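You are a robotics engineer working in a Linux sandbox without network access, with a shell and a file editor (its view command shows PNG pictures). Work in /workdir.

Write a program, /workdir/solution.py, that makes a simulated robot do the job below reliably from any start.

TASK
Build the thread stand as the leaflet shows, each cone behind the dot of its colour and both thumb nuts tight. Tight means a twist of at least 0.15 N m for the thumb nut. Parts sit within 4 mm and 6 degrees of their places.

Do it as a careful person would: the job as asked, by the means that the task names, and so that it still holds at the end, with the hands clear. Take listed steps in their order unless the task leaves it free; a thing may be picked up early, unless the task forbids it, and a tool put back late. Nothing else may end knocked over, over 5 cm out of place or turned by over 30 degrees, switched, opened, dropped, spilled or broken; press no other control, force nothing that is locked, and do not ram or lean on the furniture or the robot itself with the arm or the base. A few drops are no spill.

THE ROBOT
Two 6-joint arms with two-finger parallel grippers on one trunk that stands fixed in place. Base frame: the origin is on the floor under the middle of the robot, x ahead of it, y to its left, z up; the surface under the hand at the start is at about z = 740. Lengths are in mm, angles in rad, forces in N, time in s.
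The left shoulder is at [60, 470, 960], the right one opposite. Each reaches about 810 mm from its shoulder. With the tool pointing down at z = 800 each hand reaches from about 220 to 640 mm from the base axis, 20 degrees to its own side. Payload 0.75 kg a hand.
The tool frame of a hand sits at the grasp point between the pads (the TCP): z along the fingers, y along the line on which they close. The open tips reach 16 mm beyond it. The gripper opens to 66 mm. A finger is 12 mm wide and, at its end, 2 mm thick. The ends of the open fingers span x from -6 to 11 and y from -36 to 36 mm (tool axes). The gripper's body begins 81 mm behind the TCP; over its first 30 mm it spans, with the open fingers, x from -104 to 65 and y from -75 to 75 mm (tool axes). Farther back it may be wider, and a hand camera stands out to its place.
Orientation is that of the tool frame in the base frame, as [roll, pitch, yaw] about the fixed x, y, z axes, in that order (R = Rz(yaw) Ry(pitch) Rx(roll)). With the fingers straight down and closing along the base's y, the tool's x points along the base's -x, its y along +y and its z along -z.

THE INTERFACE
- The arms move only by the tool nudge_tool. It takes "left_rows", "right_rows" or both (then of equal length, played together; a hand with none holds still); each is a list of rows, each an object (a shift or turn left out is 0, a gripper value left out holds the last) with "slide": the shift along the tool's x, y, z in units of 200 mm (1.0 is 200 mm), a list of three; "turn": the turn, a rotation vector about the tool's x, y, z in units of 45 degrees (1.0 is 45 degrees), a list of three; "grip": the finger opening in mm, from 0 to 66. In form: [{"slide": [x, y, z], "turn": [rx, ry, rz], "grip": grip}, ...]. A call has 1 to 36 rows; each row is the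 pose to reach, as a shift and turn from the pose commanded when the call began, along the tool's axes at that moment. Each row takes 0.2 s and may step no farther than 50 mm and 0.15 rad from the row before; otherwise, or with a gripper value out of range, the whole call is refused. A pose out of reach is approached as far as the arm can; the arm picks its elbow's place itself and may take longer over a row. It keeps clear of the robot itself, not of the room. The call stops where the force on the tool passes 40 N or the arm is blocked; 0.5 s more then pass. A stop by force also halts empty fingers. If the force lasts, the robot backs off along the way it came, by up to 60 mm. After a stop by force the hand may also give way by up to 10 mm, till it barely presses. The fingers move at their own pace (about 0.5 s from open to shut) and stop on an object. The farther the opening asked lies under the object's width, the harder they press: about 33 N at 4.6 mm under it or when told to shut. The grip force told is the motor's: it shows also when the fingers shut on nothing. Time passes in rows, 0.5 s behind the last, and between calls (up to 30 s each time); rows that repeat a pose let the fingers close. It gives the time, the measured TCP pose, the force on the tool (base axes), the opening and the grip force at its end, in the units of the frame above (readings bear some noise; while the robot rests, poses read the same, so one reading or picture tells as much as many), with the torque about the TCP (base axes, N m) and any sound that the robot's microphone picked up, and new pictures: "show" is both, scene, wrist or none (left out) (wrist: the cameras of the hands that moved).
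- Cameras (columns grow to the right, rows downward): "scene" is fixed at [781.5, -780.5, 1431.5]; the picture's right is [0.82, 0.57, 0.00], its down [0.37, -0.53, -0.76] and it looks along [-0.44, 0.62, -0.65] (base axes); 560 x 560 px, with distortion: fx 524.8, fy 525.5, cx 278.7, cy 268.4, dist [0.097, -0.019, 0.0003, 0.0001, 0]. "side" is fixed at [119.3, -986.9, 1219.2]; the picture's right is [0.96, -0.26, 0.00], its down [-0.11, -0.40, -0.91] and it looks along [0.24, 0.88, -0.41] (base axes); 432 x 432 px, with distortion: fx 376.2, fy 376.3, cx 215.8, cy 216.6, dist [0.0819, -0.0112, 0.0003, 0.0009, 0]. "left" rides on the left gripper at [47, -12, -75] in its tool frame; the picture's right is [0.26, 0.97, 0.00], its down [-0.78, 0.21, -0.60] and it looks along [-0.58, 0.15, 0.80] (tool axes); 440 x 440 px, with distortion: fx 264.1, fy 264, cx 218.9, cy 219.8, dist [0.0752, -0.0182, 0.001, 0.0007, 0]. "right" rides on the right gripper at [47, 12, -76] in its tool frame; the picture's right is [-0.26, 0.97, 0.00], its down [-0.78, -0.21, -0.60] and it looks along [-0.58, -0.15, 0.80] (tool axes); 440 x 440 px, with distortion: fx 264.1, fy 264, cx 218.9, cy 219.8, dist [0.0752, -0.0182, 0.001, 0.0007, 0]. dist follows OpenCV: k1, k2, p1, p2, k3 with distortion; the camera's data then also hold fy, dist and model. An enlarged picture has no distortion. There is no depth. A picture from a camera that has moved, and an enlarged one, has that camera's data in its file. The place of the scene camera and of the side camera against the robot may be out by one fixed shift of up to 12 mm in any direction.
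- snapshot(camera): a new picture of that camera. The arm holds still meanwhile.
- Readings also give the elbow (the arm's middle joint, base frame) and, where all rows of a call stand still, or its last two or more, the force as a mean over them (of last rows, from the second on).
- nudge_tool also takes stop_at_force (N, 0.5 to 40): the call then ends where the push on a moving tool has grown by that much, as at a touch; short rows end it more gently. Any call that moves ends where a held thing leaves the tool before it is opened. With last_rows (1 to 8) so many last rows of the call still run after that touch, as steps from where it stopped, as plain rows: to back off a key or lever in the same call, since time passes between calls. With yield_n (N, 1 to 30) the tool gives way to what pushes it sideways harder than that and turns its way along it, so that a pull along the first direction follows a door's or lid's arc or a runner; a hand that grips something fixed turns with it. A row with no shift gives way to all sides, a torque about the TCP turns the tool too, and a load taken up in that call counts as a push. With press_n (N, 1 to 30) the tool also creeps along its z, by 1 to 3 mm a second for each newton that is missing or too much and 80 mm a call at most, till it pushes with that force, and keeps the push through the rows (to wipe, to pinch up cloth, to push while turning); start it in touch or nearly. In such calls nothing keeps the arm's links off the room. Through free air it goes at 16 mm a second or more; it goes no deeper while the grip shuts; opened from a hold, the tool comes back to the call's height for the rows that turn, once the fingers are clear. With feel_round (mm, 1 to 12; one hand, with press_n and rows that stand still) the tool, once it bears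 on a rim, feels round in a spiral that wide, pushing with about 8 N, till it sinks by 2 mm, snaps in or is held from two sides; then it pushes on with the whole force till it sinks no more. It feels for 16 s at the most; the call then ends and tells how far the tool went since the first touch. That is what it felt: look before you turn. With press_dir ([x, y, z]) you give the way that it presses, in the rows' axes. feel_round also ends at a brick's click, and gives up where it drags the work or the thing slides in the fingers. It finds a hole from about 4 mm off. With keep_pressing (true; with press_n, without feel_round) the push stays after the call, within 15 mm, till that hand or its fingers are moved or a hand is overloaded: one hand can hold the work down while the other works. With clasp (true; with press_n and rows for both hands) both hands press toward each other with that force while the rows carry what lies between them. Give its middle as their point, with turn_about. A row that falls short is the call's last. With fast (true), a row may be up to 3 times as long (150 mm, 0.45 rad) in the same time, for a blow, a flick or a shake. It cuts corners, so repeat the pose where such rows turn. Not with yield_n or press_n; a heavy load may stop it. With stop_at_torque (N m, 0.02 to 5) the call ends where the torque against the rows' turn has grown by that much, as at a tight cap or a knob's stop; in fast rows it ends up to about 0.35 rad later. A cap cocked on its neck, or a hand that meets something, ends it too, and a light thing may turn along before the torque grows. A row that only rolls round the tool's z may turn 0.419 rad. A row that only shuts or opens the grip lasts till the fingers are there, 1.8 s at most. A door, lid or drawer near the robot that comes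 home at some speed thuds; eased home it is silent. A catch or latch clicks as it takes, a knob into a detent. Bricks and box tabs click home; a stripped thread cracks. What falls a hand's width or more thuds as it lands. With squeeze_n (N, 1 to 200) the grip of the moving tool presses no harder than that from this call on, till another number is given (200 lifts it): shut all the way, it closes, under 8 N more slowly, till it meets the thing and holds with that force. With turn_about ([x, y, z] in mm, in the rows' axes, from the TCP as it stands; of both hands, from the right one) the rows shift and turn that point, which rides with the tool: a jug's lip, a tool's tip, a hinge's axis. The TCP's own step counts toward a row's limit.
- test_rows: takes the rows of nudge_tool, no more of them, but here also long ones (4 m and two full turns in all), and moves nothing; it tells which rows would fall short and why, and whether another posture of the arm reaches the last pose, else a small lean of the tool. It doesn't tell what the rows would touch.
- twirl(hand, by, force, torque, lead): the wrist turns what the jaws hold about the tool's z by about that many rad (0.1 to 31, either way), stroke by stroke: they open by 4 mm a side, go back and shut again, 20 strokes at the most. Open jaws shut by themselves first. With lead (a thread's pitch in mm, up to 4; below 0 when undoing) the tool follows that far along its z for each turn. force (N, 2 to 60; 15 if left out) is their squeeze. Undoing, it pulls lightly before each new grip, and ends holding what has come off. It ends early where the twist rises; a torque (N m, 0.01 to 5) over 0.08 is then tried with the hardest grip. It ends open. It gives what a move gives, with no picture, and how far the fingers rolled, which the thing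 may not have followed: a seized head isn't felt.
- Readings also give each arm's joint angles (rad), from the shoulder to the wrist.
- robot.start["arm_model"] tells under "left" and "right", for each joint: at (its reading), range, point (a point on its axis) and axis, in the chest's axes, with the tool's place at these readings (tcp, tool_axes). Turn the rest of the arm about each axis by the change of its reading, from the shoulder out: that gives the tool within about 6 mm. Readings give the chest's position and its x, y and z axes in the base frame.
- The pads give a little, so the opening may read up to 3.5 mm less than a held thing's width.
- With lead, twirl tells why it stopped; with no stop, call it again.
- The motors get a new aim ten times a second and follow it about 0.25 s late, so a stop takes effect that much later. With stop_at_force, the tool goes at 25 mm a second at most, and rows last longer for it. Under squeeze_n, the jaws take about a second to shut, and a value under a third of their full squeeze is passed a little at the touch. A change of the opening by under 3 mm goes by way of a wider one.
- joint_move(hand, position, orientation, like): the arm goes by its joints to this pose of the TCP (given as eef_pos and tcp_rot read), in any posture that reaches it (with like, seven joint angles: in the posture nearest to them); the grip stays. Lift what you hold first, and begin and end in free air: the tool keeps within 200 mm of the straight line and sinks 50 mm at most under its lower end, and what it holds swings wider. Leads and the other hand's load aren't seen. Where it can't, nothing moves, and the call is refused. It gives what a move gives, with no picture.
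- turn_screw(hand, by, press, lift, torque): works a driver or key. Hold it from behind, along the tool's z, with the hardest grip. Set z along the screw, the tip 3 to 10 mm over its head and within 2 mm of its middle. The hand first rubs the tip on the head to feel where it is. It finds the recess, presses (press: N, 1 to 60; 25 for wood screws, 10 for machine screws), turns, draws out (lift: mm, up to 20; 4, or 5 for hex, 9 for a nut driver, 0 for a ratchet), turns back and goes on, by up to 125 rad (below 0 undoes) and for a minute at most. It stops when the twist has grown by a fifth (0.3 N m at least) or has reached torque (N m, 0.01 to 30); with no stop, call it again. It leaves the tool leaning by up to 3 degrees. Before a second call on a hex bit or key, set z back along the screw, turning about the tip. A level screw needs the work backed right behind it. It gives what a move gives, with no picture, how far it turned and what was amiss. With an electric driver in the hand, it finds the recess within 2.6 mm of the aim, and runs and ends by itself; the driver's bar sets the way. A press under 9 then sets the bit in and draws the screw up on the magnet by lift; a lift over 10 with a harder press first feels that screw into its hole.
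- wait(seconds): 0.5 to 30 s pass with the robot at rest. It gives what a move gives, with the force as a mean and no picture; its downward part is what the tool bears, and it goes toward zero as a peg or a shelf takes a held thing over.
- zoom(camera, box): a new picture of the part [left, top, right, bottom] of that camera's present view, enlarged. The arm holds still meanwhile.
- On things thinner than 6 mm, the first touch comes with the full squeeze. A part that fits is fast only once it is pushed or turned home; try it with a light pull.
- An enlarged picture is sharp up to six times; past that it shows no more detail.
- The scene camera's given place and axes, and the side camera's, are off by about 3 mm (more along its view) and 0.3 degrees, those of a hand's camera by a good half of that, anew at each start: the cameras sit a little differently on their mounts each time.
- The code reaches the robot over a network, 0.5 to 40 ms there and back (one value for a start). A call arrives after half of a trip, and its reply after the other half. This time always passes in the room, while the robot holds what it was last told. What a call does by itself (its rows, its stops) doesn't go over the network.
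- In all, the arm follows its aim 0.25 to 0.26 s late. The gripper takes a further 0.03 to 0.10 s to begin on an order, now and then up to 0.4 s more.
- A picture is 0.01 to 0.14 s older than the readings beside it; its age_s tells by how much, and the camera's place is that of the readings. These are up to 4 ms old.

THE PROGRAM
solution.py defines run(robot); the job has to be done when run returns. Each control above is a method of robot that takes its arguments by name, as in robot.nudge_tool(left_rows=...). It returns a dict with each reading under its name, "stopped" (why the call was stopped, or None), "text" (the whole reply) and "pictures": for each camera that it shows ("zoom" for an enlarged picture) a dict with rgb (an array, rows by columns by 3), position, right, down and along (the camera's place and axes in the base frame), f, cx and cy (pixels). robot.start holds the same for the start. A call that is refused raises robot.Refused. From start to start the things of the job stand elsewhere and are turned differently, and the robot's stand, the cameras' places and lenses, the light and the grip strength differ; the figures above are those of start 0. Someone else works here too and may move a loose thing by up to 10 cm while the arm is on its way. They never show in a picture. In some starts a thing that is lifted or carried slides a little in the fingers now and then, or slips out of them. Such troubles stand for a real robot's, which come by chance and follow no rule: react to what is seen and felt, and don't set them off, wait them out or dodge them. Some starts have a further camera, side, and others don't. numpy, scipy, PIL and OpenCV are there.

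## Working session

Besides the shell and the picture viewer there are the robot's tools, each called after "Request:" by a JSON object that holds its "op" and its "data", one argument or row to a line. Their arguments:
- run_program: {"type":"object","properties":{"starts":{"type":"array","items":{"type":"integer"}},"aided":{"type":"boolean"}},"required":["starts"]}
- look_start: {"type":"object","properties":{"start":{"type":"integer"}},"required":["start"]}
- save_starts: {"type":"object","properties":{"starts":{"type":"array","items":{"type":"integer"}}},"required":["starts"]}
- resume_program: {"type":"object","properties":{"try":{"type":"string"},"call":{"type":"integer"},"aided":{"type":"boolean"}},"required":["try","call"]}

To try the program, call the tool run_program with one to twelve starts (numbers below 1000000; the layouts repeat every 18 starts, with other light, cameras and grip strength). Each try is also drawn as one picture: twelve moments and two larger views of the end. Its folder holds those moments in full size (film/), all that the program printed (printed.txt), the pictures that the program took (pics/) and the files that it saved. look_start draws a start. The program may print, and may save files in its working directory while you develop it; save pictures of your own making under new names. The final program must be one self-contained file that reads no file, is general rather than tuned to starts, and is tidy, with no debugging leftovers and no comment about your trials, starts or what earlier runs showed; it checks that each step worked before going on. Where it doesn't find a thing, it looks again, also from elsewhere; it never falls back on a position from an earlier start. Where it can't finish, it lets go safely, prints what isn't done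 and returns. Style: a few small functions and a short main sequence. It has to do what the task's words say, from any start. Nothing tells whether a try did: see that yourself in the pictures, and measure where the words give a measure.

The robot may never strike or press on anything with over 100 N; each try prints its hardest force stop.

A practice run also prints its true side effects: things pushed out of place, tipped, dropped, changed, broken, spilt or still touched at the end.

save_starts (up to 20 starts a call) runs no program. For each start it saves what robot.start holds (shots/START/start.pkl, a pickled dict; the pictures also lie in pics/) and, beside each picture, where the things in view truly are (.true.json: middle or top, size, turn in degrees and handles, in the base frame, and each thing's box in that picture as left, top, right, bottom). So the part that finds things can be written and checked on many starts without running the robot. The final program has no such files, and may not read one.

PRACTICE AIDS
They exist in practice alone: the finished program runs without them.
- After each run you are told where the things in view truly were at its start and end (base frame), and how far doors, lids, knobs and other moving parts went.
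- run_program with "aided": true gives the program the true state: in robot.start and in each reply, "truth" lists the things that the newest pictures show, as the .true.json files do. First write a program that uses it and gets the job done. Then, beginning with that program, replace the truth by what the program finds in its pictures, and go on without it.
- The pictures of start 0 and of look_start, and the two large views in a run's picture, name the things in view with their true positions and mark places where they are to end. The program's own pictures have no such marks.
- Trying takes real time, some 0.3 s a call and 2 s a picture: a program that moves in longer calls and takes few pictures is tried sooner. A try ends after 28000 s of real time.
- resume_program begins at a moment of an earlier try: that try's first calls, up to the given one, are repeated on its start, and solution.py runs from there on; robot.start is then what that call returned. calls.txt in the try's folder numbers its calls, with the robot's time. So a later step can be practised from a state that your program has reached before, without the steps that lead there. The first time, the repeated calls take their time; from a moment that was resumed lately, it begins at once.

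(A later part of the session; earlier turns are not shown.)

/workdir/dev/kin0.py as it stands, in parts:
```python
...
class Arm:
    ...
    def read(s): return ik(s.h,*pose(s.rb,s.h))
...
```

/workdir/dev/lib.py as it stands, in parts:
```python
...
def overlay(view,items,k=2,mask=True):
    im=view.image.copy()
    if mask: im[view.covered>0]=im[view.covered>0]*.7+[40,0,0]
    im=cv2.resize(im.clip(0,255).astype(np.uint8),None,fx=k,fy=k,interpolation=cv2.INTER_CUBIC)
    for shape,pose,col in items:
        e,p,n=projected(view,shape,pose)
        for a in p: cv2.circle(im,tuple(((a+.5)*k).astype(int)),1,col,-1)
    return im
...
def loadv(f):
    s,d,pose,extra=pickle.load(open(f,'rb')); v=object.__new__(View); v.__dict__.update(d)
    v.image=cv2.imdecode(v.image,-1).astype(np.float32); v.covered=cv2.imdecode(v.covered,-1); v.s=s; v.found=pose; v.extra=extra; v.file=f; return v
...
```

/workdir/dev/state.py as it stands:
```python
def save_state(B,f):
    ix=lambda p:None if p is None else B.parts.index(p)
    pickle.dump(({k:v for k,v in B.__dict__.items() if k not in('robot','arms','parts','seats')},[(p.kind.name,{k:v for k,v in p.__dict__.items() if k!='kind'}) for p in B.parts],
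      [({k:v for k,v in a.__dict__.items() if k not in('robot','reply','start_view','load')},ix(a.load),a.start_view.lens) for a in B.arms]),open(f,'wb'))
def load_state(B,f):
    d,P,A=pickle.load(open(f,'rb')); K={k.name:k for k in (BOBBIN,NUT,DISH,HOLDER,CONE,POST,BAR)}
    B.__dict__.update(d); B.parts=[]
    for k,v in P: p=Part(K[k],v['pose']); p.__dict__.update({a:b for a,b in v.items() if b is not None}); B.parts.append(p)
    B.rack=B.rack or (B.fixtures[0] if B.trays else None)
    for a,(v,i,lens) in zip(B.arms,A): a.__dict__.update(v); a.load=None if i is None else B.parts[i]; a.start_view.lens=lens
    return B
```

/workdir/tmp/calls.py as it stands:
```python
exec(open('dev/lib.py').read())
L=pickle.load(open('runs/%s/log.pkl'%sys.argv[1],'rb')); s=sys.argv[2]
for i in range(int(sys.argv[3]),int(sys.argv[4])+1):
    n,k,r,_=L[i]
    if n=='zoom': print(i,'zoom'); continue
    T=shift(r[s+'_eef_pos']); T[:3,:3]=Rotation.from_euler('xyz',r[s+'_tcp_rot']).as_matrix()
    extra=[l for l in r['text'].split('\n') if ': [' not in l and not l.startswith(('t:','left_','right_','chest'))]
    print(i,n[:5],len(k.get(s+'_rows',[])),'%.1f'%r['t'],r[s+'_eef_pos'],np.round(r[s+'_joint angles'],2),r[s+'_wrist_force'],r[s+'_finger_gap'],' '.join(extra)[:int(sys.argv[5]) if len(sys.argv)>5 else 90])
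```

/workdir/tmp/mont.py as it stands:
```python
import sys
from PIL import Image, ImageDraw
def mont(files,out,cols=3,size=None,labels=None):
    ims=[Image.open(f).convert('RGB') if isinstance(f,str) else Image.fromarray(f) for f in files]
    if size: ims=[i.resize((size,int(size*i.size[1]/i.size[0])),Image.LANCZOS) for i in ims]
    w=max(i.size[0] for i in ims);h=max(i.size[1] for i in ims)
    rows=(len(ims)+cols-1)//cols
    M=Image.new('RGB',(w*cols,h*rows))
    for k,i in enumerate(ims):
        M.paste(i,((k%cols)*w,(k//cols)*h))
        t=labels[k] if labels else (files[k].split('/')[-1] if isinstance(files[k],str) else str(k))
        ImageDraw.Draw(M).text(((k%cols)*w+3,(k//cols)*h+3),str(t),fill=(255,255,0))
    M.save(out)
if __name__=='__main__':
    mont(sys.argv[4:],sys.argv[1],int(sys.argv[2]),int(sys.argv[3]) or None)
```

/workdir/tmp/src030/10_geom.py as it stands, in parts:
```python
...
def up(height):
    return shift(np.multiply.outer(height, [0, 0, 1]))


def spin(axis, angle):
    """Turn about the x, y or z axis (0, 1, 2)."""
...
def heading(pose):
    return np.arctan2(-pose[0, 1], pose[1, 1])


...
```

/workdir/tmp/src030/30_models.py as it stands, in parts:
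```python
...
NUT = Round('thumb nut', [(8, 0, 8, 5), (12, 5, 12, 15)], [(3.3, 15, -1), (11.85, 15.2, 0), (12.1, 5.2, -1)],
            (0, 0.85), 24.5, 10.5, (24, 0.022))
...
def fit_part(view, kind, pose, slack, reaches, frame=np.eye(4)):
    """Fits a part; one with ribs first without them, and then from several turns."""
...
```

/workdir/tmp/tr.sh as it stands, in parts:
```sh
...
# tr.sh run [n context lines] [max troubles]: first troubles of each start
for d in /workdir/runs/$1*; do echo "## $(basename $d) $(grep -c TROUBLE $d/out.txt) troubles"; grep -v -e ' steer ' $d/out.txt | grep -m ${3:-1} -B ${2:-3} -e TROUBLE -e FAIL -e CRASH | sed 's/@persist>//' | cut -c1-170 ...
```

```bash
cd /workdir && for d in runs/030*; do echo "## $d"; grep -E "TROUBLE|FAIL|CRASH|DROP|TRUE" $d/out.txt | grep -v "TROUBLE dropped" | sed -E 's/; the commanded.*@/ @/; s/@persist>//; s/\(the readings are from after the stop\)//; s/ @$//; s/fit_on>//; s/overlock //' | cut -c1-130 | awk '{k=$0; sub(/^[0-9]+ [0-9]+s /,"",k); k=substr(k,1,42); if(!(k in s)) print; s[k]=1}'; done
```

```text
## runs/030_start108
146 118s DROP bobbin 4 [ 434.1 -225.3 793.2] 0.00
422 382s DROP holder 4 [362.7 159.4 866.9] 0.00
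522 425s TRUE cone holder 398.00 208.00 760.00 98 184.39
600 533s TROUBLE no holder was found fetch>choose
698 573s TRUE mine holder [189.4 265.4 761.2] 101.07
701 607s TROUBLE the holder is not where it was fetch>pick>grasp>grasp>reach_for>sight_grip
893 716s FAIL skip no holder was found
962 819s DROP cone 4 [395.4 45.1 897.9] 0.00
1060 860s TRUE green cone 511.00 81.00 776.00 82 168.57
1060 860s TROUBLE no cone was found fetch>choose
1156 928s TRUE mine cone [221.9 135.3 756. ] 91.70
1159 960s TROUBLE the cone is not where it was fetch>pick>grasp>grasp>reach_for>sight_grip
1255 999s FAIL skip no cone was found
1272 1046s DROP cone 5 [412.7 120.3 871.3] 0.00
1370 1085s TRUE yellow cone 499.00 266.00 773.00 98 7.44
1370 1085s TRUE green cone 511.00 81.00 776.00 82 97.69
1370 1085s TRUE mine cone [435.5 142.5 783.8] 115.11
1370 1085s TRUE mine cone [493.5 269.4 776.8] 99.99
1387 1136s TROUBLE the cone is out of reach fetch
1528 1248s DROP post 0 [ 476.8 -162.4 851.8] 0.00
1628 1291s TRUE green cone 511.00 80.00 775.00 82 114.18
1628 1291s TRUE square post 493.00 -186.00 856.00 0 73.82
1628 1291s TRUE square post 548.00 -271.00 856.00 0 65.98
1628 1291s TRUE mine post [629. -77.2 728. ] 101.83
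1630 1327s TROUBLE stopped in row 18 (right hand): the force on the tool passed its limit at 40 N  fetch>hand_over>pick>grasp>gras
1725 1363s TRUE green cone 512.00 80.00 774.00 84 115.24
1725 1363s TRUE square post 498.00 -184.00 856.00 0 98.98
1725 1363s TRUE mine post [ 557.1 -194.8 732. ] 93.84
1725 1363s TROUBLE the post cannot be passed from hand to hand fetch>hand_over>best_handover
1821 1431s TRUE green cone 512.00 80.00 774.00 84 114.82
1821 1431s TRUE square post 498.00 -184.00 856.00 0 101.73
1821 1431s TRUE mine post [ 557. -191.7 735.8] 95.05
1821 1431s TRUE mine holder [226.3 123.3 799.3] 94.41
1821 1431s FAIL skip the post cannot be passed from hand to hand
1821 1431s FAIL the post cannot be passed from hand to hand
## runs/030_start109
195 174s DROP dish 2 [ 303.6 -215.3 792.5] 0.00
643 602s DROP cone 6 [492.7 121.6 922. ] 0.00
743 643s TRUE red cone 493.00 252.00 803.00 26 3.50
743 643s TRUE mine cone [496. 253.9 802.8] 26.05
784 709s DROP cone 3 [430. 133.6 982.1] 0.00
884 760s TRUE green cone 512.00 303.00 773.00 98 1.80
884 760s TRUE mine cone [512.2 304. 774.5] 98.65
894 794s TROUBLE stopped in row 5 (left hand): the force on the tool passed its limit at 40 N  fetch>pick>grasp>grasp>reach_for>st
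992 833s TRUE green cone 508.00 299.00 773.00 98 6.47
992 833s TRUE mine cone [511.6 298.4 767.6] 95.51
1082 960s DROP post 3 [ 527.6 -216.1 792.1] 11.30
1091 968s TROUBLE the post is not where it was fetch>hand_over>grasp>grasp>reach_for>sight_grip
1251 1064s TRUE square post 531.00 -288.00 856.00 0 27.53
1251 1064s TRUE mine post [ 533.6 -288.9 828.6] 178.70
1251 1064s TROUBLE the post cannot be passed from hand to hand fetch>hand_over>best_handover
1413 1212s DROP guide bar 2 [255.6 63.7 808.8] 0.00
1585 1349s DROP thumb nut 0 [ 469.5 -264.7 943.4] 0.00
## runs/030_start110
377 371s TROUBLE the holder is not where it was fetch>pick>grasp>grasp>reach_for>sight_grip
513 466s DROP holder 0 [387.8 410. 896.6] 0.00
738 648s DROP cone 2 [463.8 139.2 924.2] 0.00
836 686s TRUE green cone 573.00 199.00 791.00 63 215.43
836 686s TROUBLE no cone was found fetch>choose
1028 816s TRUE mine cone [278.1 90.5 753.4] 80.76
1028 816s TROUBLE the cone is out of reach fetch
1028 816s FAIL skip the cone is out of reach
1050 866s DROP cone 2 [498.5 199.7 898.6] 0.00
1148 903s TRUE yellow cone 536.00 347.00 804.00 4 8.18
1148 903s TRUE green cone 573.00 199.00 791.00 63 156.33
1245 1028s DROP post 0 [ 513.7 -239. 801. ] 0.00
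1345 1065s TRUE green cone 573.00 199.00 791.00 63 108.58
1345 1065s TRUE square post 414.00 -299.00 765.00 99 162.54
1345 1065s TRUE mine post [ 564.8 -261.3 717.4] 83.62
1345 1065s TROUBLE the post cannot be passed from hand to hand fetch>hand_over>best_handover
1441 1130s TRUE mine post [ 413.1 -301.2 751.3] 87.79
1441 1130s TRUE mine cone [ 537.9 -248.1 747.4] 95.44
1537 1195s TRUE mine post [ 484.6 -324.1 741.5] 97.37
1537 1195s FAIL skip the post cannot be passed from hand to hand
1537 1195s FAIL the post cannot be passed from hand to hand
## runs/030_start112
221 206s DROP dish 7 [404.1 0.4 898.2] 0.00
321 242s TRUE cone dish 467.00 -60.00 785.00 42 3.88
321 242s TRUE mine dish [463.4 -61.1 783.9] 42.01
575 538s DROP cone 2 [437.3 442.1 796. ] 0.00
685 604s DROP cone 4 [436.8 440.3 794.2] 0.00
916 789s DROP post 3 [444.1 -83.9 815.7] 0.00
1016 827s TRUE square post 536.00 -70.00 751.00 93 87.77
1016 827s TRUE mine post [ 521.2 -152.2 778.1] 124.62
1016 827s TROUBLE the post cannot be passed from hand to hand fetch>hand_over>best_handover
1112 892s TRUE square post 536.00 -70.00 751.00 93 121.16
1112 892s TRUE mine post [ 535.5 -190.9 759.5] 84.89
1208 957s TRUE square post 536.00 -70.00 751.00 93 79.47
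1208 957s TRUE mine post [ 537.9 -149.4 751.5] 84.68
1208 957s FAIL skip the post cannot be passed from hand to hand
1208 957s FAIL the post cannot be passed from hand to hand
## runs/030_start114
150 124s DROP bobbin 6 [ 468.2 -244.6 942. ] 0.00
348 297s TROUBLE the dish is not where it was fetch>pick>grasp>grasp>reach_for>sight_grip
486 401s DROP dish 5 [466. 97. 871.8] 0.00
586 442s TRUE cone dish 461.00 55.00 768.00 157 113.34
703 596s TROUBLE stopped in row 4 (left hand): the force on the tool passed its limit at 44 N  push_home>glide>follow>send>send
809 648s TRUE cone dish 459.00 53.00 768.00 155 114.66
874 744s FAIL skip stopped in row 4 (left hand): the force on the tool passed its limit at 40 N ; the commanded pose is now the me
1069 886s TRUE cone dish 455.00 57.00 765.00 179 110.96
1226 1014s TRUE cone dish 455.00 57.00 765.00 179 111.24
1367 1128s TRUE cone dish 455.00 57.00 765.00 178 111.12
1426 1216s TROUBLE stopped in row 7 (left hand): the force on the tool passed its limit at 40 N  push_home>glide>follow>send>send
1426 1216s FAIL skip stopped in row 7 (left hand): the force on the tool passed its limit at 40 N ; the commanded pose is now the 
1595 1390s DROP cone 1 [470.3 309.1 886.1] 0.00
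1695 1430s TRUE cone dish 455.00 57.00 765.00 178 108.64
1736 1501s DROP cone 3 [439.2 435.6 792.5] 0.00
1990 1739s TROUBLE the cone cannot be put there as it is held sight_seat>carry
1994 1748s TROUBLE stopped in row 29 (left hand): the held thing left the tool recover>put_away>set_down>carry>travel>follow>send>
2092 1788s TRUE cone dish 453.00 57.00 766.00 172 108.75
2092 1788s TRUE red cone 202.00 -58.00 766.00 95 2.50
2092 1788s TRUE mine cone [203.8 -58.2 764.3] 95.68
2092 1788s TROUBLE the cone is out of reach fetch
2092 1788s FAIL skip the cone is out of reach
2265 1997s TROUBLE the cone does not go on fit_on
2369 2049s TRUE cone dish 452.00 56.00 765.00 178 108.00
2369 2049s TRUE red cone 202.00 -58.00 766.00 95 3.94
2369 2049s TRUE mine cone [201.5 -61.2 763.7] 88.24
2535 2249s DROP post 7 [297.1 58.7 949. ] 0.00
2595 2276s TROUBLE there is no free way for the left arm recover>look_around>look_around><genexpr>>survey>travel
2691 2324s TRUE cone dish 417.00 35.00 768.00 155 96.66
2691 2324s TRUE cone holder 466.00 92.00 776.00 0 18.20
2691 2324s TRUE red cone 202.00 -58.00 766.00 95 5.92
2691 2324s TRUE square post 307.00 138.00 746.00 90 39.84
2691 2324s TRUE mine post [269.5 151.5 746. ] 89.77
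2691 2324s TRUE mine cone [202.7 -58.8 760.2] 91.97
2691 2324s TROUBLE the post cannot be passed from hand to hand fetch>hand_over>best_handover
2787 2390s TRUE red cone 202.00 -58.00 766.00 95 3.44
2787 2390s TRUE square post 307.00 138.00 746.00 90 103.54
2787 2390s TRUE mine post [272.6 40.7 753.9] 89.76
2787 2390s TRUE mine cone [203.4 -59.2 763.1] 95.55
2787 2390s FAIL skip the post cannot be passed from hand to hand
2787 2390s FAIL the post cannot be passed from hand to hand
## runs/030_start115
225 212s DROP dish 5 [456.2 204.1 870. ] 0.00
325 250s TRUE cone dish 465.00 167.00 765.00 180 456.88
572 549s TROUBLE no dish was found fetch>choose
672 588s TRUE cone dish 446.00 132.00 767.00 4 3.63
672 588s TRUE cone dish 511.00 147.00 750.00 172 68.76
768 653s TRUE cone dish 446.00 132.00 767.00 4 3.23
768 653s TRUE cone dish 511.00 147.00 750.00 172 67.93
864 719s TRUE cone dish 446.00 132.00 767.00 4 3.59
864 719s FAIL skip no dish was found
897 780s TROUBLE the holder does not sit in its place leave
995 818s TRUE cone dish 446.00 132.00 767.00 4 3.72
1121 911s TRUE cone dish 446.00 132.00 767.00 4 3.22
1121 911s TRUE cone dish 511.00 147.00 750.00 172 69.36
1121 911s TRUE square post 528.00 -168.00 856.00 0 17.49
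1252 1009s TRUE cone dish 446.00 132.00 767.00 4 3.45
1281 1069s FAIL skip the holder does not sit in its place
1400 1184s DROP cone 4 [446.4 492.7 791.4] 0.00
1498 1220s TRUE cone dish 512.00 147.00 750.00 172 68.84
1509 1262s DROP cone 4 [497.6 262.8 934.2] 0.00
1607 1304s TRUE cone dish 512.00 147.00 750.00 172 69.22
1690 1418s DROP post 3 [ 523.3 -172.2 792. ] 11.20
1699 1426s TROUBLE the post is not where it was fetch>hand_over>grasp>grasp>reach_for>sight_grip
1779 1504s DROP guide bar 7 [283.7 94.7 809.1] 0.00
1885 1549s TRUE cone dish 512.00 147.00 750.00 172 70.73
1946 1642s DROP thumb nut 0 [ 424.5 -181.3 879.6] 0.00
## runs/030_start116
391 379s DROP holder 2 [413.4 199.2 823.3] 0.00
530 480s DROP cone 4 [587.8 280.8 792.8] 0.00
639 551s DROP cone 4 [587.7 281.7 791.1] 0.00
903 782s TROUBLE a part has slipped out of the fingers fetch>pick>check_hold
1012 850s TROUBLE stopped in row 7 (left hand): the held thing left the tool sight_seat>carry>travel>follow>send>send
1237 1033s DROP guide bar 7 [329.7 -1.3 954.6] 21.30
1275 1075s DROP thumb nut 4 [ 540.7 -246.6 793.8] 0.00
1441 1222s TROUBLE stopped in row 2 (left hand): the force on the tool passed its limit at 40 N  engage>steer>glide>follow>send>se
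1547 1271s TRUE thread guide bar 552.00 -19.00 948.00 23 70.77
1547 1271s TRUE square post 566.00 138.00 863.00 45 68.06
1576 1322s TROUBLE the thumb nut does not sit in its place leave
1686 1396s TROUBLE stopped in row 3 (left hand): the force on the tool passed its limit at 42 N  fetch>pick>grasp>grasp>reach_for>
1686 1396s FAIL skip stopped in row 3 (left hand): the force on the tool passed its limit at 42 N ; the commanded pose is now the 
1686 1396s FAIL stopped in row 3 (left hand): the force on the tool passed its limit at 42 N ; the commanded pose is now the measu
## runs/030_start117
147 116s DROP bobbin 4 [ 398.7 -343.6 791.6] 0.00
417 378s DROP holder 3 [243.1 278.7 794. ] 0.00
644 558s DROP cone 6 [554.9 185.9 890. ] 0.00
856 718s DROP cone 4 [388.8 389.2 790.7] 0.00
1111 917s TROUBLE a part has slipped out of the fingers fit_bar>lift_bar>pick>check_hold
1274 1042s DROP thumb nut 2 [ 423.9 -250.1 916.1] 0.00
1419 1157s TROUBLE the thumb nut is not in the fingers as it should be fetch>pick>grasp>grasp>check_hold
1599 1302s TROUBLE the thumb nut does not lie on the bar tighten>leave_nut
2045 1615s FAIL skip the thumb nut does not lie on the bar
2045 1615s FAIL the thumb nut does not lie on the bar
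## runs/030_start118
211 183s DROP dish 2 [ 369. -167.3 791.8] 0.00
585 530s TROUBLE the cone is not where it was fetch>pick>grasp>grasp>reach_for>sight_grip
697 599s DROP cone 2 [415.1 343.8 859.9] 0.00
810 668s DROP cone 7 [460. 242.3 902.4] 0.00
908 705s TRUE blue cone 357.00 254.00 768.00 100 1.72
908 705s TRUE mine cone [357.7 252.8 767. ] 94.57
1060 895s DROP post 4 [369.4 28.6 993.2] 0.00
1160 936s TRUE square post 550.00 38.00 746.00 90 19.47
1160 936s TRUE mine post [550.8 18.6 744.8] 90.40
1160 936s TROUBLE the post cannot be passed from hand to hand fetch>hand_over>best_handover
1256 1002s TRUE square post 550.00 38.00 746.00 90 21.27
1256 1002s TRUE mine post [549.6 16.8 747.7] 89.91
1352 1058s TRUE mine post [549.5 16.8 746.3] 89.98
1352 1058s FAIL skip the post cannot be passed from hand to hand
1352 1058s FAIL the post cannot be passed from hand to hand
## runs/030_start121
388 370s DROP holder 6 [392.9 102.5 924.3] 0.00
579 515s DROP cone 2 [450. 355.1 917.2] 0.00
688 579s DROP cone 1 [429.3 397.3 911.6] 0.00
932 775s TROUBLE a part has slipped out of the fingers fetch>pick>check_hold
1084 878s DROP guide bar 2 [283.6 51. 808.7] 0.00
1248 1008s DROP thumb nut 1 [ 371.8 -181.8 884.2] 0.00
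1419 1153s TROUBLE stopped in row 2 (left hand): the force on the tool passed its limit at 40 N  tighten>reach_for>steer>glide>fol
## runs/030_start122
148 119s DROP bobbin 0 [ 325.9 -422.5 888.2] 0.00
318 259s DROP dish 3 [415.4 119.5 869.5] 0.00
638 572s DROP cone 5 [359.1 181.1 891.4] 0.00
747 640s DROP cone 4 [283.5 531.3 793. ] 0.00
1004 865s DROP post 2 [ 442.5 -114.7 907.9] 0.00
1104 907s TRUE square post 528.00 -103.00 746.00 90 132.08
1104 907s TRUE mine post [ 434.8 -195.5 731.8] 91.50
1104 907s TROUBLE the post cannot be passed from hand to hand fetch>hand_over>best_handover
1200 974s TRUE mine post [ 194.7 -298.6 735.4] 89.72
1347 1097s TRUE mine post [ 198. -241.4 742. ] 89.13
1443 1149s TRUE mine post [ 196.7 -241.3 732.2] 89.31
1539 1202s TRUE mine post [ 195.8 -241.3 735. ] 89.48
1539 1202s FAIL skip the post cannot be passed from hand to hand
1539 1202s FAIL the post cannot be passed from hand to hand
## runs/030_start124
347 331s DROP holder 7 [486.4 42. 877.1] 0.00
575 512s TROUBLE a part has slipped out of the fingers fetch>pick>check_hold
685 576s DROP cone 0 [396.1 390. 942.9] 0.00
971 817s DROP guide bar 3 [233.2 10.9 897.3] 0.00
1141 951s DROP thumb nut 2 [ 409.8 -247.9 1044.5] 0.00
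```

```bash
cd /workdir && awk '$1>=1400 && $1<=1445' runs/030_start116/out.txt | cut -c1-130; python3 tmp/calls.py 030_start116 left 1430 1443 | cut -c1-170; echo; awk '$1>=1398 && $1<=1420' runs/030_start121/out.txt | cut -c1-130; python3 tmp/calls.py 030_start121 left 1410 1421 | cut -c1-170
```

```text
1402 1187s measure thumb nut left 0.83 142 [ 0.6 1.7 -1.2] 1.28
1403 1188s steer [-0.9 -1.4 -0. ]
1404 1188s measure thumb nut left 0.74 133 [0.8 0.1 0.8] 1.22
1406 1191s steer [-1. -1.3 0.4]
1407 1192s steer [-0.4 -0.6 0.2]
1408 1192s gap 23.70
1409 1192s measure thumb nut left 0.61 86 [ 0.4 0.2 -0.1] 1.39
1409 1192s hold [-2. 0.2 20.3] [10.5 0.8] 23.70
1411 1194s measure thumb nut left 0.71 99 [ 0.1 -0.1 -0.1] 1.78
1411 1194s hold [-2. 0.3 20.4] [9.4 0.2] 23.70
1413 1198s measure thumb nut left 0.44 57 [1.7 0.8 4.2] 2.65
1414 1198s swung 0.63 62 11.95
1414 1198s hold [ 0.5 -0.2 16.6] [11. 1.7] 23.40
1415 1198s base left 0.95 78 [-0.8 -0. -3.2 -1.2 -1.5 0.1]
1417 1200s measure stud left 0.63 24 [-1.4 -1.2 0.1] 0.23
1418 1202s steer [ 0.7 0.6 -2.9]
1419 1202s steer [0.5 0. 1.3]
1420 1204s engage [ 4.7 0.6 -1.6] 8.60 -6.00 15.90
1422 1205s measure thumb nut left 0.58 83 [-2.1 -0.7 -5.8] 2.90
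1423 1205s swung 0.72 57 20.54
1423 1205s hold [-2.7 0.3 21.9] [13.6 1.4] 23.40
1425 1208s measure thumb nut left 0.58 83 [ 0. -0. -0.1] 0.24
1426 1208s swung 0.76 81 2.63
1426 1208s hold [-2.7 0.3 22. ] [13.5 1.3] 23.40
1427 1208s base left 0.96 45 [-0.1 -0.2 2.8 0.1 0. -0. ]
1429 1210s measure stud left 0.32 12 [-1. 1.8 0. ] 0.42
1430 1212s steer [ -0.7 -1.9 -11.9]
1431 1212s steer [ -2.6 -0.6 -11.7]
1432 1214s steer [ -2.5 -0.7 -11.6]
1433 1214s steer [ -1.6 -1.4 -11.5]
1434 1215s steer [ -1.4 -0.6 -11.4]
1435 1216s steer [-1.3 0.8 -5.1]
1436 1217s steer [ -1.7 1.4 -10.8]
1437 1218s steer [ -1.6 1.2 -10.9]
1438 1219s steer [ -1.6 0.8 -10.8]
1439 1220s steer [ -1.8 0.4 -10.7]
1440 1221s steer [ -1.7 -0.1 -10.8]
1441 1222s TROUBLE stopped in row 2 (left hand): the force on the tool passed its limit at 40 N (the readings are from after the s
1430 nudge 3 1211.6 [497.1, 163.7, 1017.6] [ 0.7   0.59  0.    0.87 -0.23  1.59 -1.91] [-2.2, 1.0, 12.1] 23.4 
1431 nudge 2 1212.5 [498.7, 162.7, 1017.0] [ 0.7   0.59  0.    0.87 -0.23  1.58 -1.91] [0.3, 0.6, 17.8] 23.5 
1432 nudge 2 1213.5 [498.5, 162.9, 1017.0] [ 0.7   0.59  0.    0.87 -0.23  1.58 -1.9 ] [-2.3, 3.4, 17.0] 23.5 
1433 nudge 2 1214.4 [497.4, 163.4, 1017.1] [ 0.7   0.59  0.    0.87 -0.23  1.59 -1.9 ] [-2.1, 3.7, 22.4] 23.4 
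1434 nudge 2 1215.3 [497.6, 162.8, 1017.1] [ 0.7   0.59  0.    0.87 -0.23  1.59 -1.9 ] [-13.5, 11.9, 20.0] 23.5 
1435 nudge 2 1216.2 [497.5, 161.0, 1010.4] [ 0.7   0.6   0.    0.87 -0.22  1.58 -1.9 ] [-8.1, 7.8, 21.5] 23.2 
1436 nudge 2 1217.2 [497.9, 160.7, 1010.4] [ 0.7   0.59  0.    0.89 -0.23  1.57 -1.9 ] [6.3, -4.5, 15.0] 23.2 
1437 nudge 2 1218.1 [497.8, 161.0, 1010.4] [ 0.7   0.59  0.    0.89 -0.23  1.56 -1.9 ] [8.8, -8.7, 20.1] 23.2 
1438 nudge 2 1219.0 [497.7, 161.8, 1010.3] [ 0.7   0.59  0.    0.89 -0.23  1.57 -1.9 ] [4.8, -5.2, 21.2] 23.2 
1439 nudge 2 1219.9 [497.9, 162.2, 1010.2] [ 0.7   0.59  0.    0.89 -0.23  1.57 -1.9 ] [4.5, -2.6, 24.9] 23.2 
1440 nudge 2 1220.8 [497.9, 162.7, 1010.3] [ 0.7   0.59  0.    0.89 -0.23  1.57 -1.9 ] [11.1, -8.1, 34.3] 23.0 
1441 nudge 2 1221.7 [497.1, 162.6, 1010.6] [ 0.7   0.59  0.    0.89 -0.23  1.57 -1.9 ] [-7.8, 7.3, -3.8] 23.0 stops so far: 1, the hardest at 40 N stopped in row 2 (left 
1442 joint 0 1222.4 [497.2, 162.6, 1010.8] [ 0.7   0.59  0.    0.89 -0.23  1.57 -1.9 ] [-5.0, 5.2, -1.6] 23.0 stops so far: 1, the hardest at 40 N
1443 joint 0 1223.2 [496.8, 162.9, 1010.8] [ 0.7   0.59  0.    0.89 -0.23  1.57 -1.9 ] [-5.8, 5.5, -4.0] 23.0 stops so far: 1, the hardest at 40 N

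1398 1131s engage [ -0.6 1.5 -10.5] 1.60 -2.60 3.90
1399 1132s down -0.61 -1.90 2.60 1.00
1400 1132s measure thumb nut left 0.71 94 [ 0. 0.1 -0.2] 0.35
1400 1132s hold [-6.2 -0.4 26.6] [36.7 1.5] 23.00
1400 1132s home -6.87 0.64
1404 1136s measure thumb nut left 0.61 111 [ 0.3 0.3 -9.5] 2.14
1406 1139s measure thumb nut left 0.69 123 [-0.6 0.9 -9.4] 1.82
1407 1141s steer [-2.1 -3.5 1. ]
1408 1142s steer [-1.6 -3.9 -4.2]
1409 1143s steer [-1.5 -3.2 1.2]
1410 1144s steer [-1.6 -2.8 -2.1]
1411 1145s steer [-1.9 -1.6 1. ]
1412 1146s steer [ 2.2 -3.8 -0.8]
1413 1146s measure thumb nut left 0.68 121 [ 0.5 -0.2 -0.4] 2.24
1415 1149s steer [ -4.7 -3.5 -10.6]
1416 1150s steer [ -4.9 -2.6 -10.2]
1417 1151s steer [ -5.2 -1.7 -10.2]
1418 1152s steer [ -5.1 -1.2 -10. ]
1419 1153s TROUBLE stopped in row 2 (left hand): the force on the tool passed its limit at 40 N (the readings are from after the s
1410 nudge 2 1144.1 [406.8, 226.8, 1012.2] [ 0.65  0.22  0.    1.44 -0.08  1.48  0.1 ] [11.9, -7.7, 3.9] 49.9 
1411 nudge 2 1145.0 [407.1, 225.5, 1008.9] [ 0.65  0.23  0.    1.44 -0.08  1.48  0.1 ] [-2.0, 1.2, 2.9] 49.9 
1412 nudge 2 1145.9 [402.8, 227.7, 1010.8] [ 0.65  0.22  0.    1.44 -0.08  1.5   0.09] [5.8, -4.7, -3.0] 49.9 
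1413 zoom
1414 nudge 1 1147.5 [402.8, 227.8, 1011.8] [ 0.65  0.22  0.    1.44 -0.08  1.5   0.09] [7.1, -6.6, -1.1] 36.0 
1415 nudge 7 1149.4 [409.8, 228.3, 989.7] [ 0.63  0.24  0.    1.49 -0.06  1.41  0.34] [5.3, -4.3, 21.1] 36.0 
1416 nudge 2 1150.3 [409.9, 227.4, 989.5] [ 0.63  0.24  0.    1.49 -0.05  1.41  0.35] [3.3, -2.6, 24.6] 36.0 
1417 nudge 2 1151.2 [410.1, 226.4, 989.5] [ 0.63  0.24  0.    1.5  -0.06  1.4   0.35] [6.7, -4.1, 30.7] 35.8 
1418 nudge 2 1152.2 [410.0, 226.0, 989.5] [ 0.64  0.23  0.    1.5  -0.06  1.39  0.35] [0.7, 1.4, 32.4] 35.8 
1419 nudge 2 1153.2 [405.1, 227.0, 990.3] [ 0.64  0.23  0.    1.5  -0.07  1.41  0.35] [-1.5, 2.1, 3.4] 36.0 stops so far: 1, the hardest at 40 N stopped in row 2 (left ha
1420 joint 0 1154.0 [405.3, 227.0, 990.5] [ 0.64  0.23  0.    1.5  -0.07  1.41  0.35] [-2.1, 2.1, 2.0] 36.0 stops so far: 1, the hardest at 40 N
1421 joint 0 1154.7 [405.3, 227.0, 990.6] [ 0.64  0.23  0.    1.5  -0.07  1.41  0.35] [0.5, 1.3, -0.7] 36.0 stops so far: 1, the hardest at 40 N
```

```bash
cd /workdir && export OPENBLAS_NUM_THREADS=1; grep -v steer runs/030_start116/out.txt | awk '$1>=1230 && $1<=1268' | cut -c1-120; grep -v steer runs/030_start121/out.txt | awk '$1>=1375 && $1<=1398' | cut -c1-120; A=runs/030_start116; B=runs/030_start121; python3 tmp/mont.py tmp/o.jpg 4 330 $A/m1411.jpg $A/m1413.jpg $A/m1415.jpg $A/m1417.jpg $A/m1427.jpg $A/m1429.jpg $A/t1441.jpg $B/m1400.jpg $B/m1404.jpg $B/m1413.jpg $B/t1419.jpg runs/030_start117/t1599.jpg
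```

```text
1230 1027s gap 21.40 21.30
1231 1027s measure guide bar right 0.81 198 [ 0.5 0.4 -0.1] 1.69
1231 1027s hold [-123.8 2.7 71.2] [-24.2 -0.4] 21.40
1232 1027s measure guide bar left 0.77 179 [ 1.3 0. -0.6] 0.60
1232 1027s hold [-125.9 0.6 70. ] [-24. -0.2] 21.30
1234 1029s measure guide bar right 0.72 176 [0.9 0.7 0.3] 2.02
1234 1029s hold [-124.5 1.8 71.3] [-23.9 0.3] 21.40
1235 1029s measure guide bar left 0.72 172 [-0.8 -0.1 -0.2] 0.69
1235 1029s hold [-125.8 -0.2 70.2] [-24. 0.2] 21.30
1237 1033s DROP guide bar 7 [329.7 -1.3 954.6] 21.30 @
1237 1033s TROUBLE dropped @persist>fit_bar>lift_bar>glide>follow>send
1241 1038s measure guide bar right 0.79 183 [ 3.1 -0.7 -2.9] 1.60
1241 1038s hold [-123. -1.4 73.7] [-25. -0.2] 21.30
1242 1038s measure guide bar left 0.73 184 [-1.3 0.7 -5.9] 1.50
1242 1038s hold [-122.8 -1.6 75.2] [-22.7 0.8] 21.30
1243 1038s measure post right 0.67 63 [-0.1 -0.6 0. ] 0.24
1244 1038s measure post left 0.64 54 [-1.7 -7.9 -0. ] 1.79
1248 1044s engage [ 0.5 -0. -10. ] 2.80 0.80 4.70
1251 1047s engage [ 1.7 2.6 -9.1] 5.40 -0.40 3.30
1252 1048s down 7.41 -7.80 -5.60 4.00
1253 1048s measure guide bar right 0.79 163 [-1.5 -0. -1.5] 1.29
1253 1048s hold [-122.1 0.2 75. ] [-25.7 0.5] 21.30
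1254 1048s measure guide bar left 0.74 165 [ 0.4 0.2 -0.8] 1.63
1254 1048s hold [-122.3 -1.3 75.9] [-23.1 0.4] 21.30
1254 1048s home 1.59 2.90
1257 1052s measure guide bar right 0.71 185 [-0.1 -1.6 1. ] 0.24
1258 1052s measure guide bar left 0.78 201 [0.9 2.2 1.7] 1.67
1258 1052s === seat thumb nut [-160. 11. 230.]
1261 1061s measure thumb nut right 0.86 152 [ 0.3 0.5 -0.3] 1.27
1264 1064s measure thumb nut right 0.82 146 [0.3 0.2 0.4] 1.69
1380 1109s gap 23.00
1381 1109s measure thumb nut left 0.84 111 [ 0.4 -1.8 0. ] 1.82
1381 1109s hold [-5.7 -0.2 26. ] [36.8 0.7] 23.00
1383 1111s measure thumb nut left 0.83 110 [ 0. -0.1 -0.1] 1.00
1383 1111s hold [-5.7 -0.3 26.1] [36.6 0.9] 23.00
1385 1119s measure thumb nut left 0.77 102 [-0.1 -0. -0.5] 1.47
1385 1119s hold [-6.1 -0.3 26.4] [36.8 1.3] 23.00
1386 1119s base left 1.00 66 [ 1.1 -1. -0.2 0. -0.4 0.2]
1388 1120s measure stud left 0.91 32 [ 0.6 0.1 -0.1] 0.26
1398 1131s engage [ -0.6 1.5 -10.5] 1.60 -2.60 3.90
```

View /workdir/tmp/o.jpg

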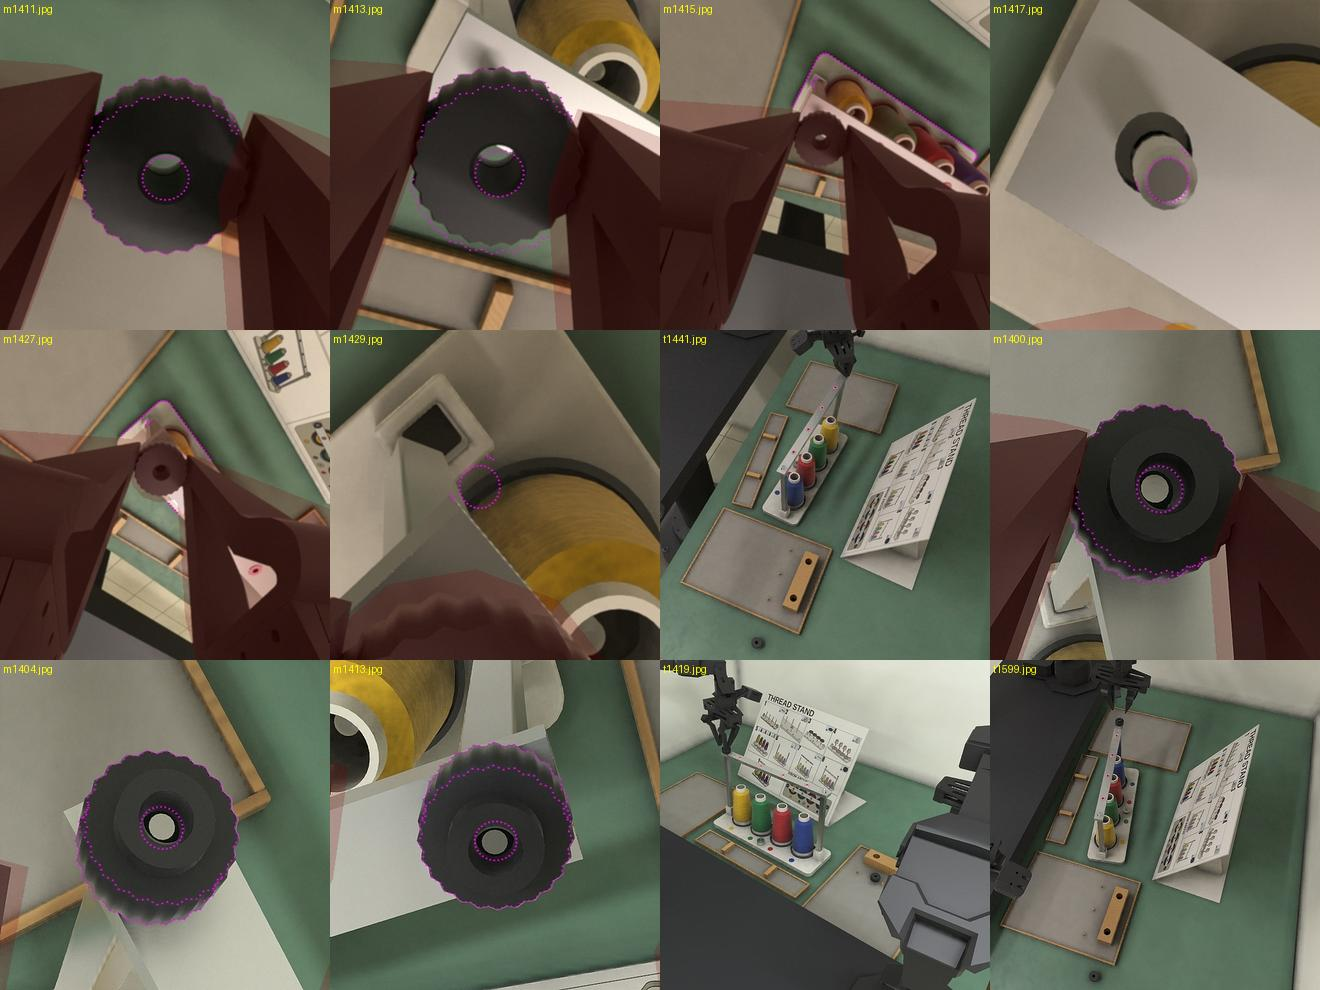

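```bash
cd /workdir && export OPENBLAS_NUM_THREADS=1; for f in runs/02[4-9]*/out.txt runs/030*/out.txt; do awk -v f=$f '/=== seat/{k=$5} /DROP/{d=$1} /TROUBLE.*(left the tool|slipped out)/{if($1-d>2) print substr(f,6,12),$1,$2,k,($0~/pick>|lift_bar/?"lift":"carry")}' $f; done | column -c 160; R=runs/030_start; python3 tmp/mont.py tmp/o.jpg 4 330 ${R}108/t0600.jpg ${R}108/t1060.jpg ${R}108/t1528.jpg ${R}110/t0836.jpg ${R}110/t1345.jpg ${R}112/t1016.jpg ${R}114/t0703.jpg ${R}114/t2092.jpg ${R}115/t0572.jpg ${R}118/t1160.jpg ${R}122/t1104.jpg ${R}109/t0894.jpg
```

```text
bash: column: command not found
```

View /workdir/tmp/o.jpg

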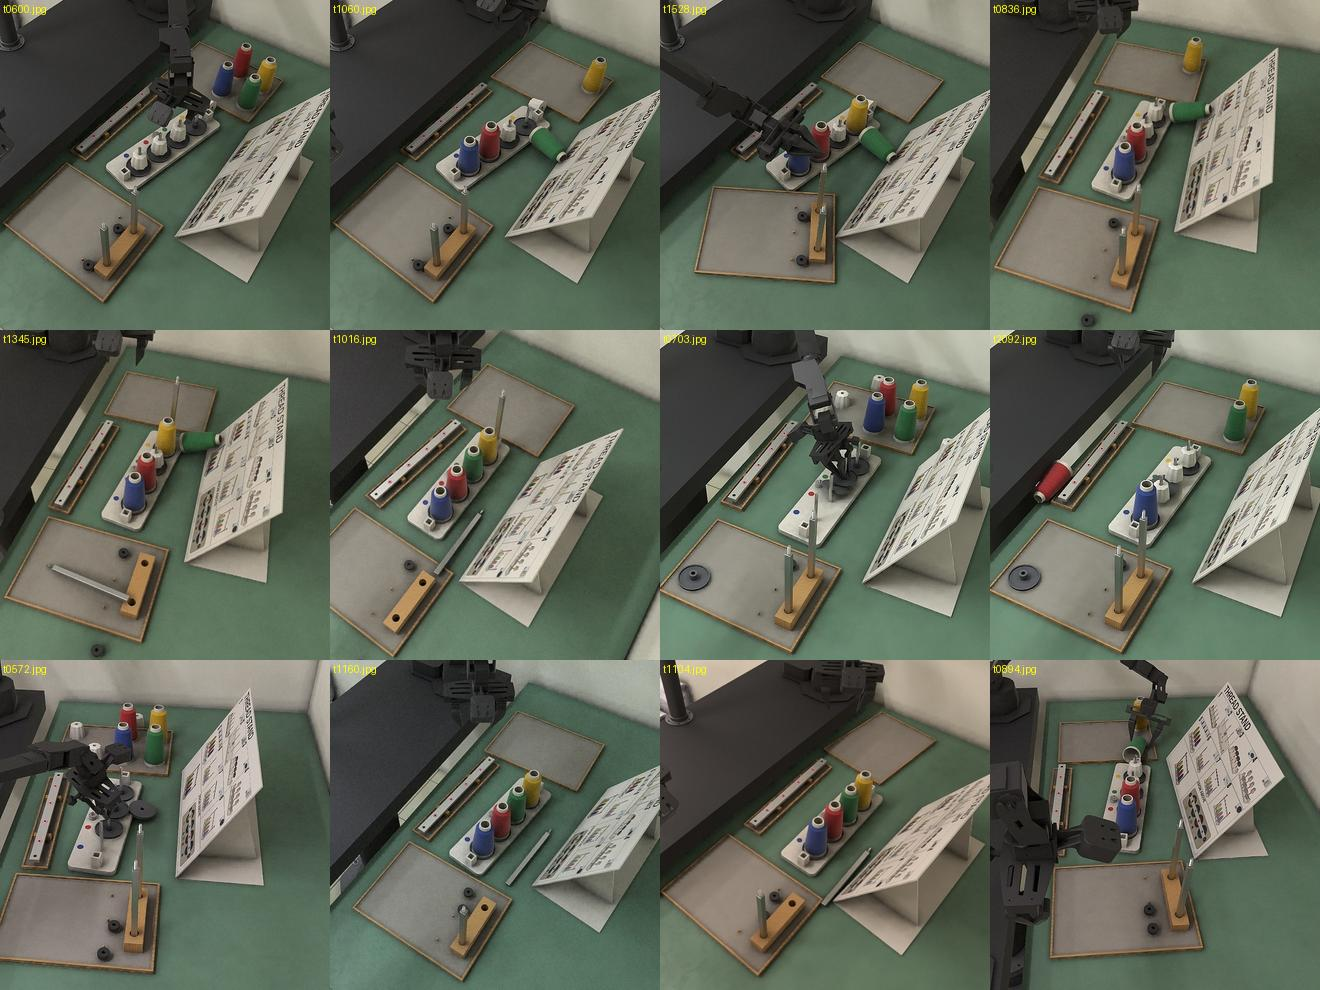

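```bash
cd /workdir && for f in runs/02[4-9]*/out.txt runs/030*/out.txt; do awk -v f=$f '/=== seat/{k=$5} /DROP/{d=$1} /TROUBLE.*(left the tool|slipped out)/{if($1-d>2) print substr(f,6,12),$1,$2,k,($0~/pick>|lift_bar/?"lift":"carry")}' $f; done | paste - - -; python3 tmp/calls.py 030_start116 right 898 904 | cut -c1-150; python3 tmp/calls.py 030_start116 left 898 904 | cut -c1-150; python3 tmp/calls.py 030_start121 right 926 933 | cut -c1-150
```

```text
024_start31/ 427 438s cone lift	026_start48/ 658 651s guide lift	026_start51/ 463 480s cone carry
028_start3/o 748 637s cone carry	028_start73/ 222 198s dish carry	028_start73/ 520 460s holder carry
028_start73/ 719 617s cone lift	028_start81/ 360 296s dish carry	028_start81/ 836 722s guide lift
028_start84/ 466 446s cone lift	028_start87/ 423 403s cone lift	029_start104 384 359s holder carry
029_start98/ 493 478s cone carry	030_start114 1994 1748s cone carry	030_start116 903 782s cone lift
030_start116 1012 850s cone carry	030_start117 1111 917s guide lift	030_start121 932 775s post lift
030_start124 575 512s cone lift		
898 nudge 0 776.5 [267.9, -447.8, 1059.4] [ 0.09 -0.49  0.    2.04  0.02  1.6   0.04] [-0.1, -0.2, -0.5] 65.9 
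899 nudge 0 777.4 [267.9, -447.8, 1059.4] [ 0.09 -0.49  0.    2.04  0.02  1.6   0.04] [-0.1, -0.2, -0.4] 65.9 
900 nudge 0 778.3 [267.9, -447.8, 1059.4] [ 0.09 -0.49  0.    2.04  0.02  1.6   0.04] [-0.3, 0.4, -0.5] 65.9 
901 nudge 0 779.8 [267.9, -447.8, 1059.4] [ 0.09 -0.49  0.    2.04  0.02  1.6   0.04] [0.1, -0.8, -0.1] 65.9 
902 zoom
903 nudge 0 781.9 [267.9, -447.8, 1059.4] [ 0.09 -0.49  0.    2.04  0.02  1.6   0.04] [0.3, 0.4, 0.5] 65.9 
904 joint 0 782.6 [268.2, -447.7, 1058.7] [ 0.09 -0.49  0.    2.04  0.02  1.6   0.04] [-5.0, -1.4, -4.6] 65.9 
898 nudge 3 776.5 [583.7, 393.8, 834.1] [ 0.14  0.65  0.    1.37  0.02  0.97 -0.08] [0.5, 0.0, 4.4] 57.6 
899 nudge 2 777.4 [581.5, 394.5, 833.2] [ 0.14  0.65  0.    1.37  0.02  0.98 -0.09] [7.9, -0.9, -1.5] 57.6 
900 nudge 2 778.3 [582.5, 396.3, 832.5] [ 0.13  0.65  0.    1.37  0.02  0.97 -0.08] [11.1, -1.9, -1.5] 57.6 
901 nudge 1 779.8 [582.6, 396.7, 832.5] [ 0.13  0.65  0.    1.37  0.02  0.97 -0.09] [12.1, -1.9, 0.7] 46.1 
902 zoom
903 nudge 5 781.9 [582.5, 397.1, 875.0] [ 0.13  0.6   0.    1.32  0.01  1.09 -0.08] [2.5, -0.5, -7.6] 39.4 
904 joint 0 782.6 [582.6, 397.0, 875.4] [ 0.13  0.6   0.    1.32  0.01  1.09 -0.08] [2.2, -0.1, -7.6] 39.4 
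926 nudge 2 771.4 [478.7, -317.2, 936.5] [0.35 0.34 0.   1.53 0.01 1.26 0.36] [0.5, 0.1, 3.9] 23.0 
927 nudge 2 772.3 [478.5, -317.5, 934.2] [0.35 0.34 0.   1.53 0.01 1.26 0.36] [-6.2, -2.1, -0.4] 23.0 
928 nudge 1 773.2 [478.1, -317.6, 933.9] [0.35 0.34 0.   1.53 0.01 1.26 0.36] [-11.2, -4.7, 0.2] 11.0 
929 zoom
930 nudge 5 774.9 [478.4, -317.6, 978.9] [0.35 0.31 0.   1.43 0.01 1.4  0.36] [2.4, -0.4, -7.3] 4.3 
931 zoom
932 zoom
933 joint 0 776.9 [478.8, -317.5, 980.1] [0.35 0.31 0.   1.42 0.01 1.4  0.36] [4.1, 1.1, 1.2] 4.3 
```

```bash
cd /workdir && export OPENBLAS_NUM_THREADS=1; for k in thumb bobbin; do for f in runs/02[5-9]*/out.txt runs/030*/out.txt; do awk -v K=$k '/=== seat/{k=$5} /engage/{if(k==K && $3=="engage"){gsub(/[][]/," "); printf "%s ",$6}} / home /{if(k==K) printf "(%.1f) ", $4}' $f; done; echo; done; cat > tmp/t62.py <<'E'
exec(open('dev/lib.py').read())
v=loadv('runs/030_start116/v1413.pkl'); w=loadv('runs/030_start116/v1422.pkl')
pose,tool=v.extra[:2]; true=tool@inv(w.extra[1])@w.found
ims=[]
for p in (pose,true,v.found):
    m=fit_part(v,NUT,p,[3,3,3,.5,4,5],[4,3,3],up(12)@spin(2,heading(inv(p)@tool))); print(m.share,m.count,(inv(tool)@m.pose)[:3,3]); ims.append(overlay(v,[(NUT.outline,m.pose,(255,0,255))],1))
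cv2.imwrite('tmp/o.jpg',np.hstack(ims)[:,:,::-1])
E
python3 tmp/t62.py
```

```text
-5.3 (0.9) -5.6 (0.3) -5. (0.7) -5.3 (0.5) -3.9 -5. (0.2) -5.8 (0.1) -5.8 (-0.1) -6. (0.0) -6. (-0.0) -4.5 (1.2) -7.1 (-0.6) -6.2 (-0.6) -6.1 (0.1) -5.2 (0.2) -6.3 (-0.5) -5.6 (0.3) -5. (1.0) -6. (-0.3) -5.9 (-0.5) -6.1 (-0.0) -5.4 (0.6) -4.5 (1.4) -6.4 (-0.2) -2.9 (0.8) -7.5 (-1.3) -5.4 (0.3) -5. (0.8) -6.4 (-0.1) -5.4 (0.6) -5.8 (0.1) -6.4 (-0.5) -5.7 (-0.0) -5.8 (-0.1) -6. (-0.1) -6.6 (-0.7) -5.7 (0.1) -5.8 (0.3) -5.9 (0.2) -6. (-0.1) -5.1 (0.7) -6.1 (0.0) -3.9 (0.3) -6.2 (-0.4) -6.2 (0.3) -0.3 -6.1 (0.0) -5.8 (0.4) -6.1 (-0.5) -4.5 (1.3) -5.1 (0.6) -6.4 (-0.3) -5.8 (0.3) -6.5 (-0.3) -5.2 (0.5) -5.6 (0.3) -6.2 (-0.6) -5.9 (-0.3) -7. (-0.6) -6.3 (-0.4) -6.2 (-0.1) -5.9 (0.1) -6. (0.2) -5.7 (-0.0) -5.6 (0.4) -6.1 (-0.2) -6.1 (-0.4) -5.7 (0.2) -6. (-0.2) -5.6 (0.4) -5.7 (0.1) -5.6 (0.5) -5.8 (-0.0) -5.6 (0.0) -6. (0.5) -5.2 (-1.1) -5.5 (0.1) -5.9 (0.0) -6.2 (-0.1) -5.8 (-0.1) -6.4 (-0.8) -1.6 -9.7 (-6.0) -11.6 (-6.6) -10.5 (-6.9) -6.2 (-0.2) -6.1 (-0.1) -7.2 (-1.9) 
-7.7 (-1.2) -10. (-0.5) -5.1 (0.8) -6.5 (-0.6) -10.4 (-0.6) -8.6 (-0.6) -10.1 (-1.2) -9.7 (-0.5) -10.6 (-2.1) -9.3 (-0.1) -9.6 (-0.7) -7.1 (-0.7) -10.4 (-1.0) -11.5 (-1.5) -10. (-1.2) -11.8 (-0.5) -8.9 (-0.3) -10.3 (-0.7) -10.2 (-0.6) -10.6 (-2.1) -8. (-1.0) -11.2 (-0.6) -9.4 (-1.0) -13.2 (-0.8) -8.3 (-0.6) -9.9 (-1.0) -10.8 (-0.9) -12.2 (-1.2) -10.6 (-0.8) -10.5 (-0.8) -10.9 (-0.8) -8.4 (-0.7) -10.9 (-1.3) -9.9 (-0.5) -11.7 (-0.4) -10.1 (-0.5) -9.9 (-0.5) -9.1 (-1.8) -8.8 (0.1) -10.1 (-1.1) -9.6 (-0.3) -9. (-1.0) -9.1 (-0.8) -9.6 (-0.8) -12.2 (-0.5) -9.7 (-1.1) -11.7 (-1.2) -9.9 (-0.7) -7.9 (-0.3) -11.5 (-1.2) -9.3 (-0.8) -10.1 (-0.6) -10. (-1.0) -10.1 (-1.1) -9.4 (-1.0) -10.3 (0.1) -10.7 (-1.1) -9. (-0.7) -10.4 (-1.4) -9.7 (-1.5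) 
0.3333333333333333 46 [-1.49  0.25 17.94]
0.463768115942029 64 [-1.23  0.04 20.88]
0.4122137404580153 54 [ 0.45 -0.35 16.55]
```

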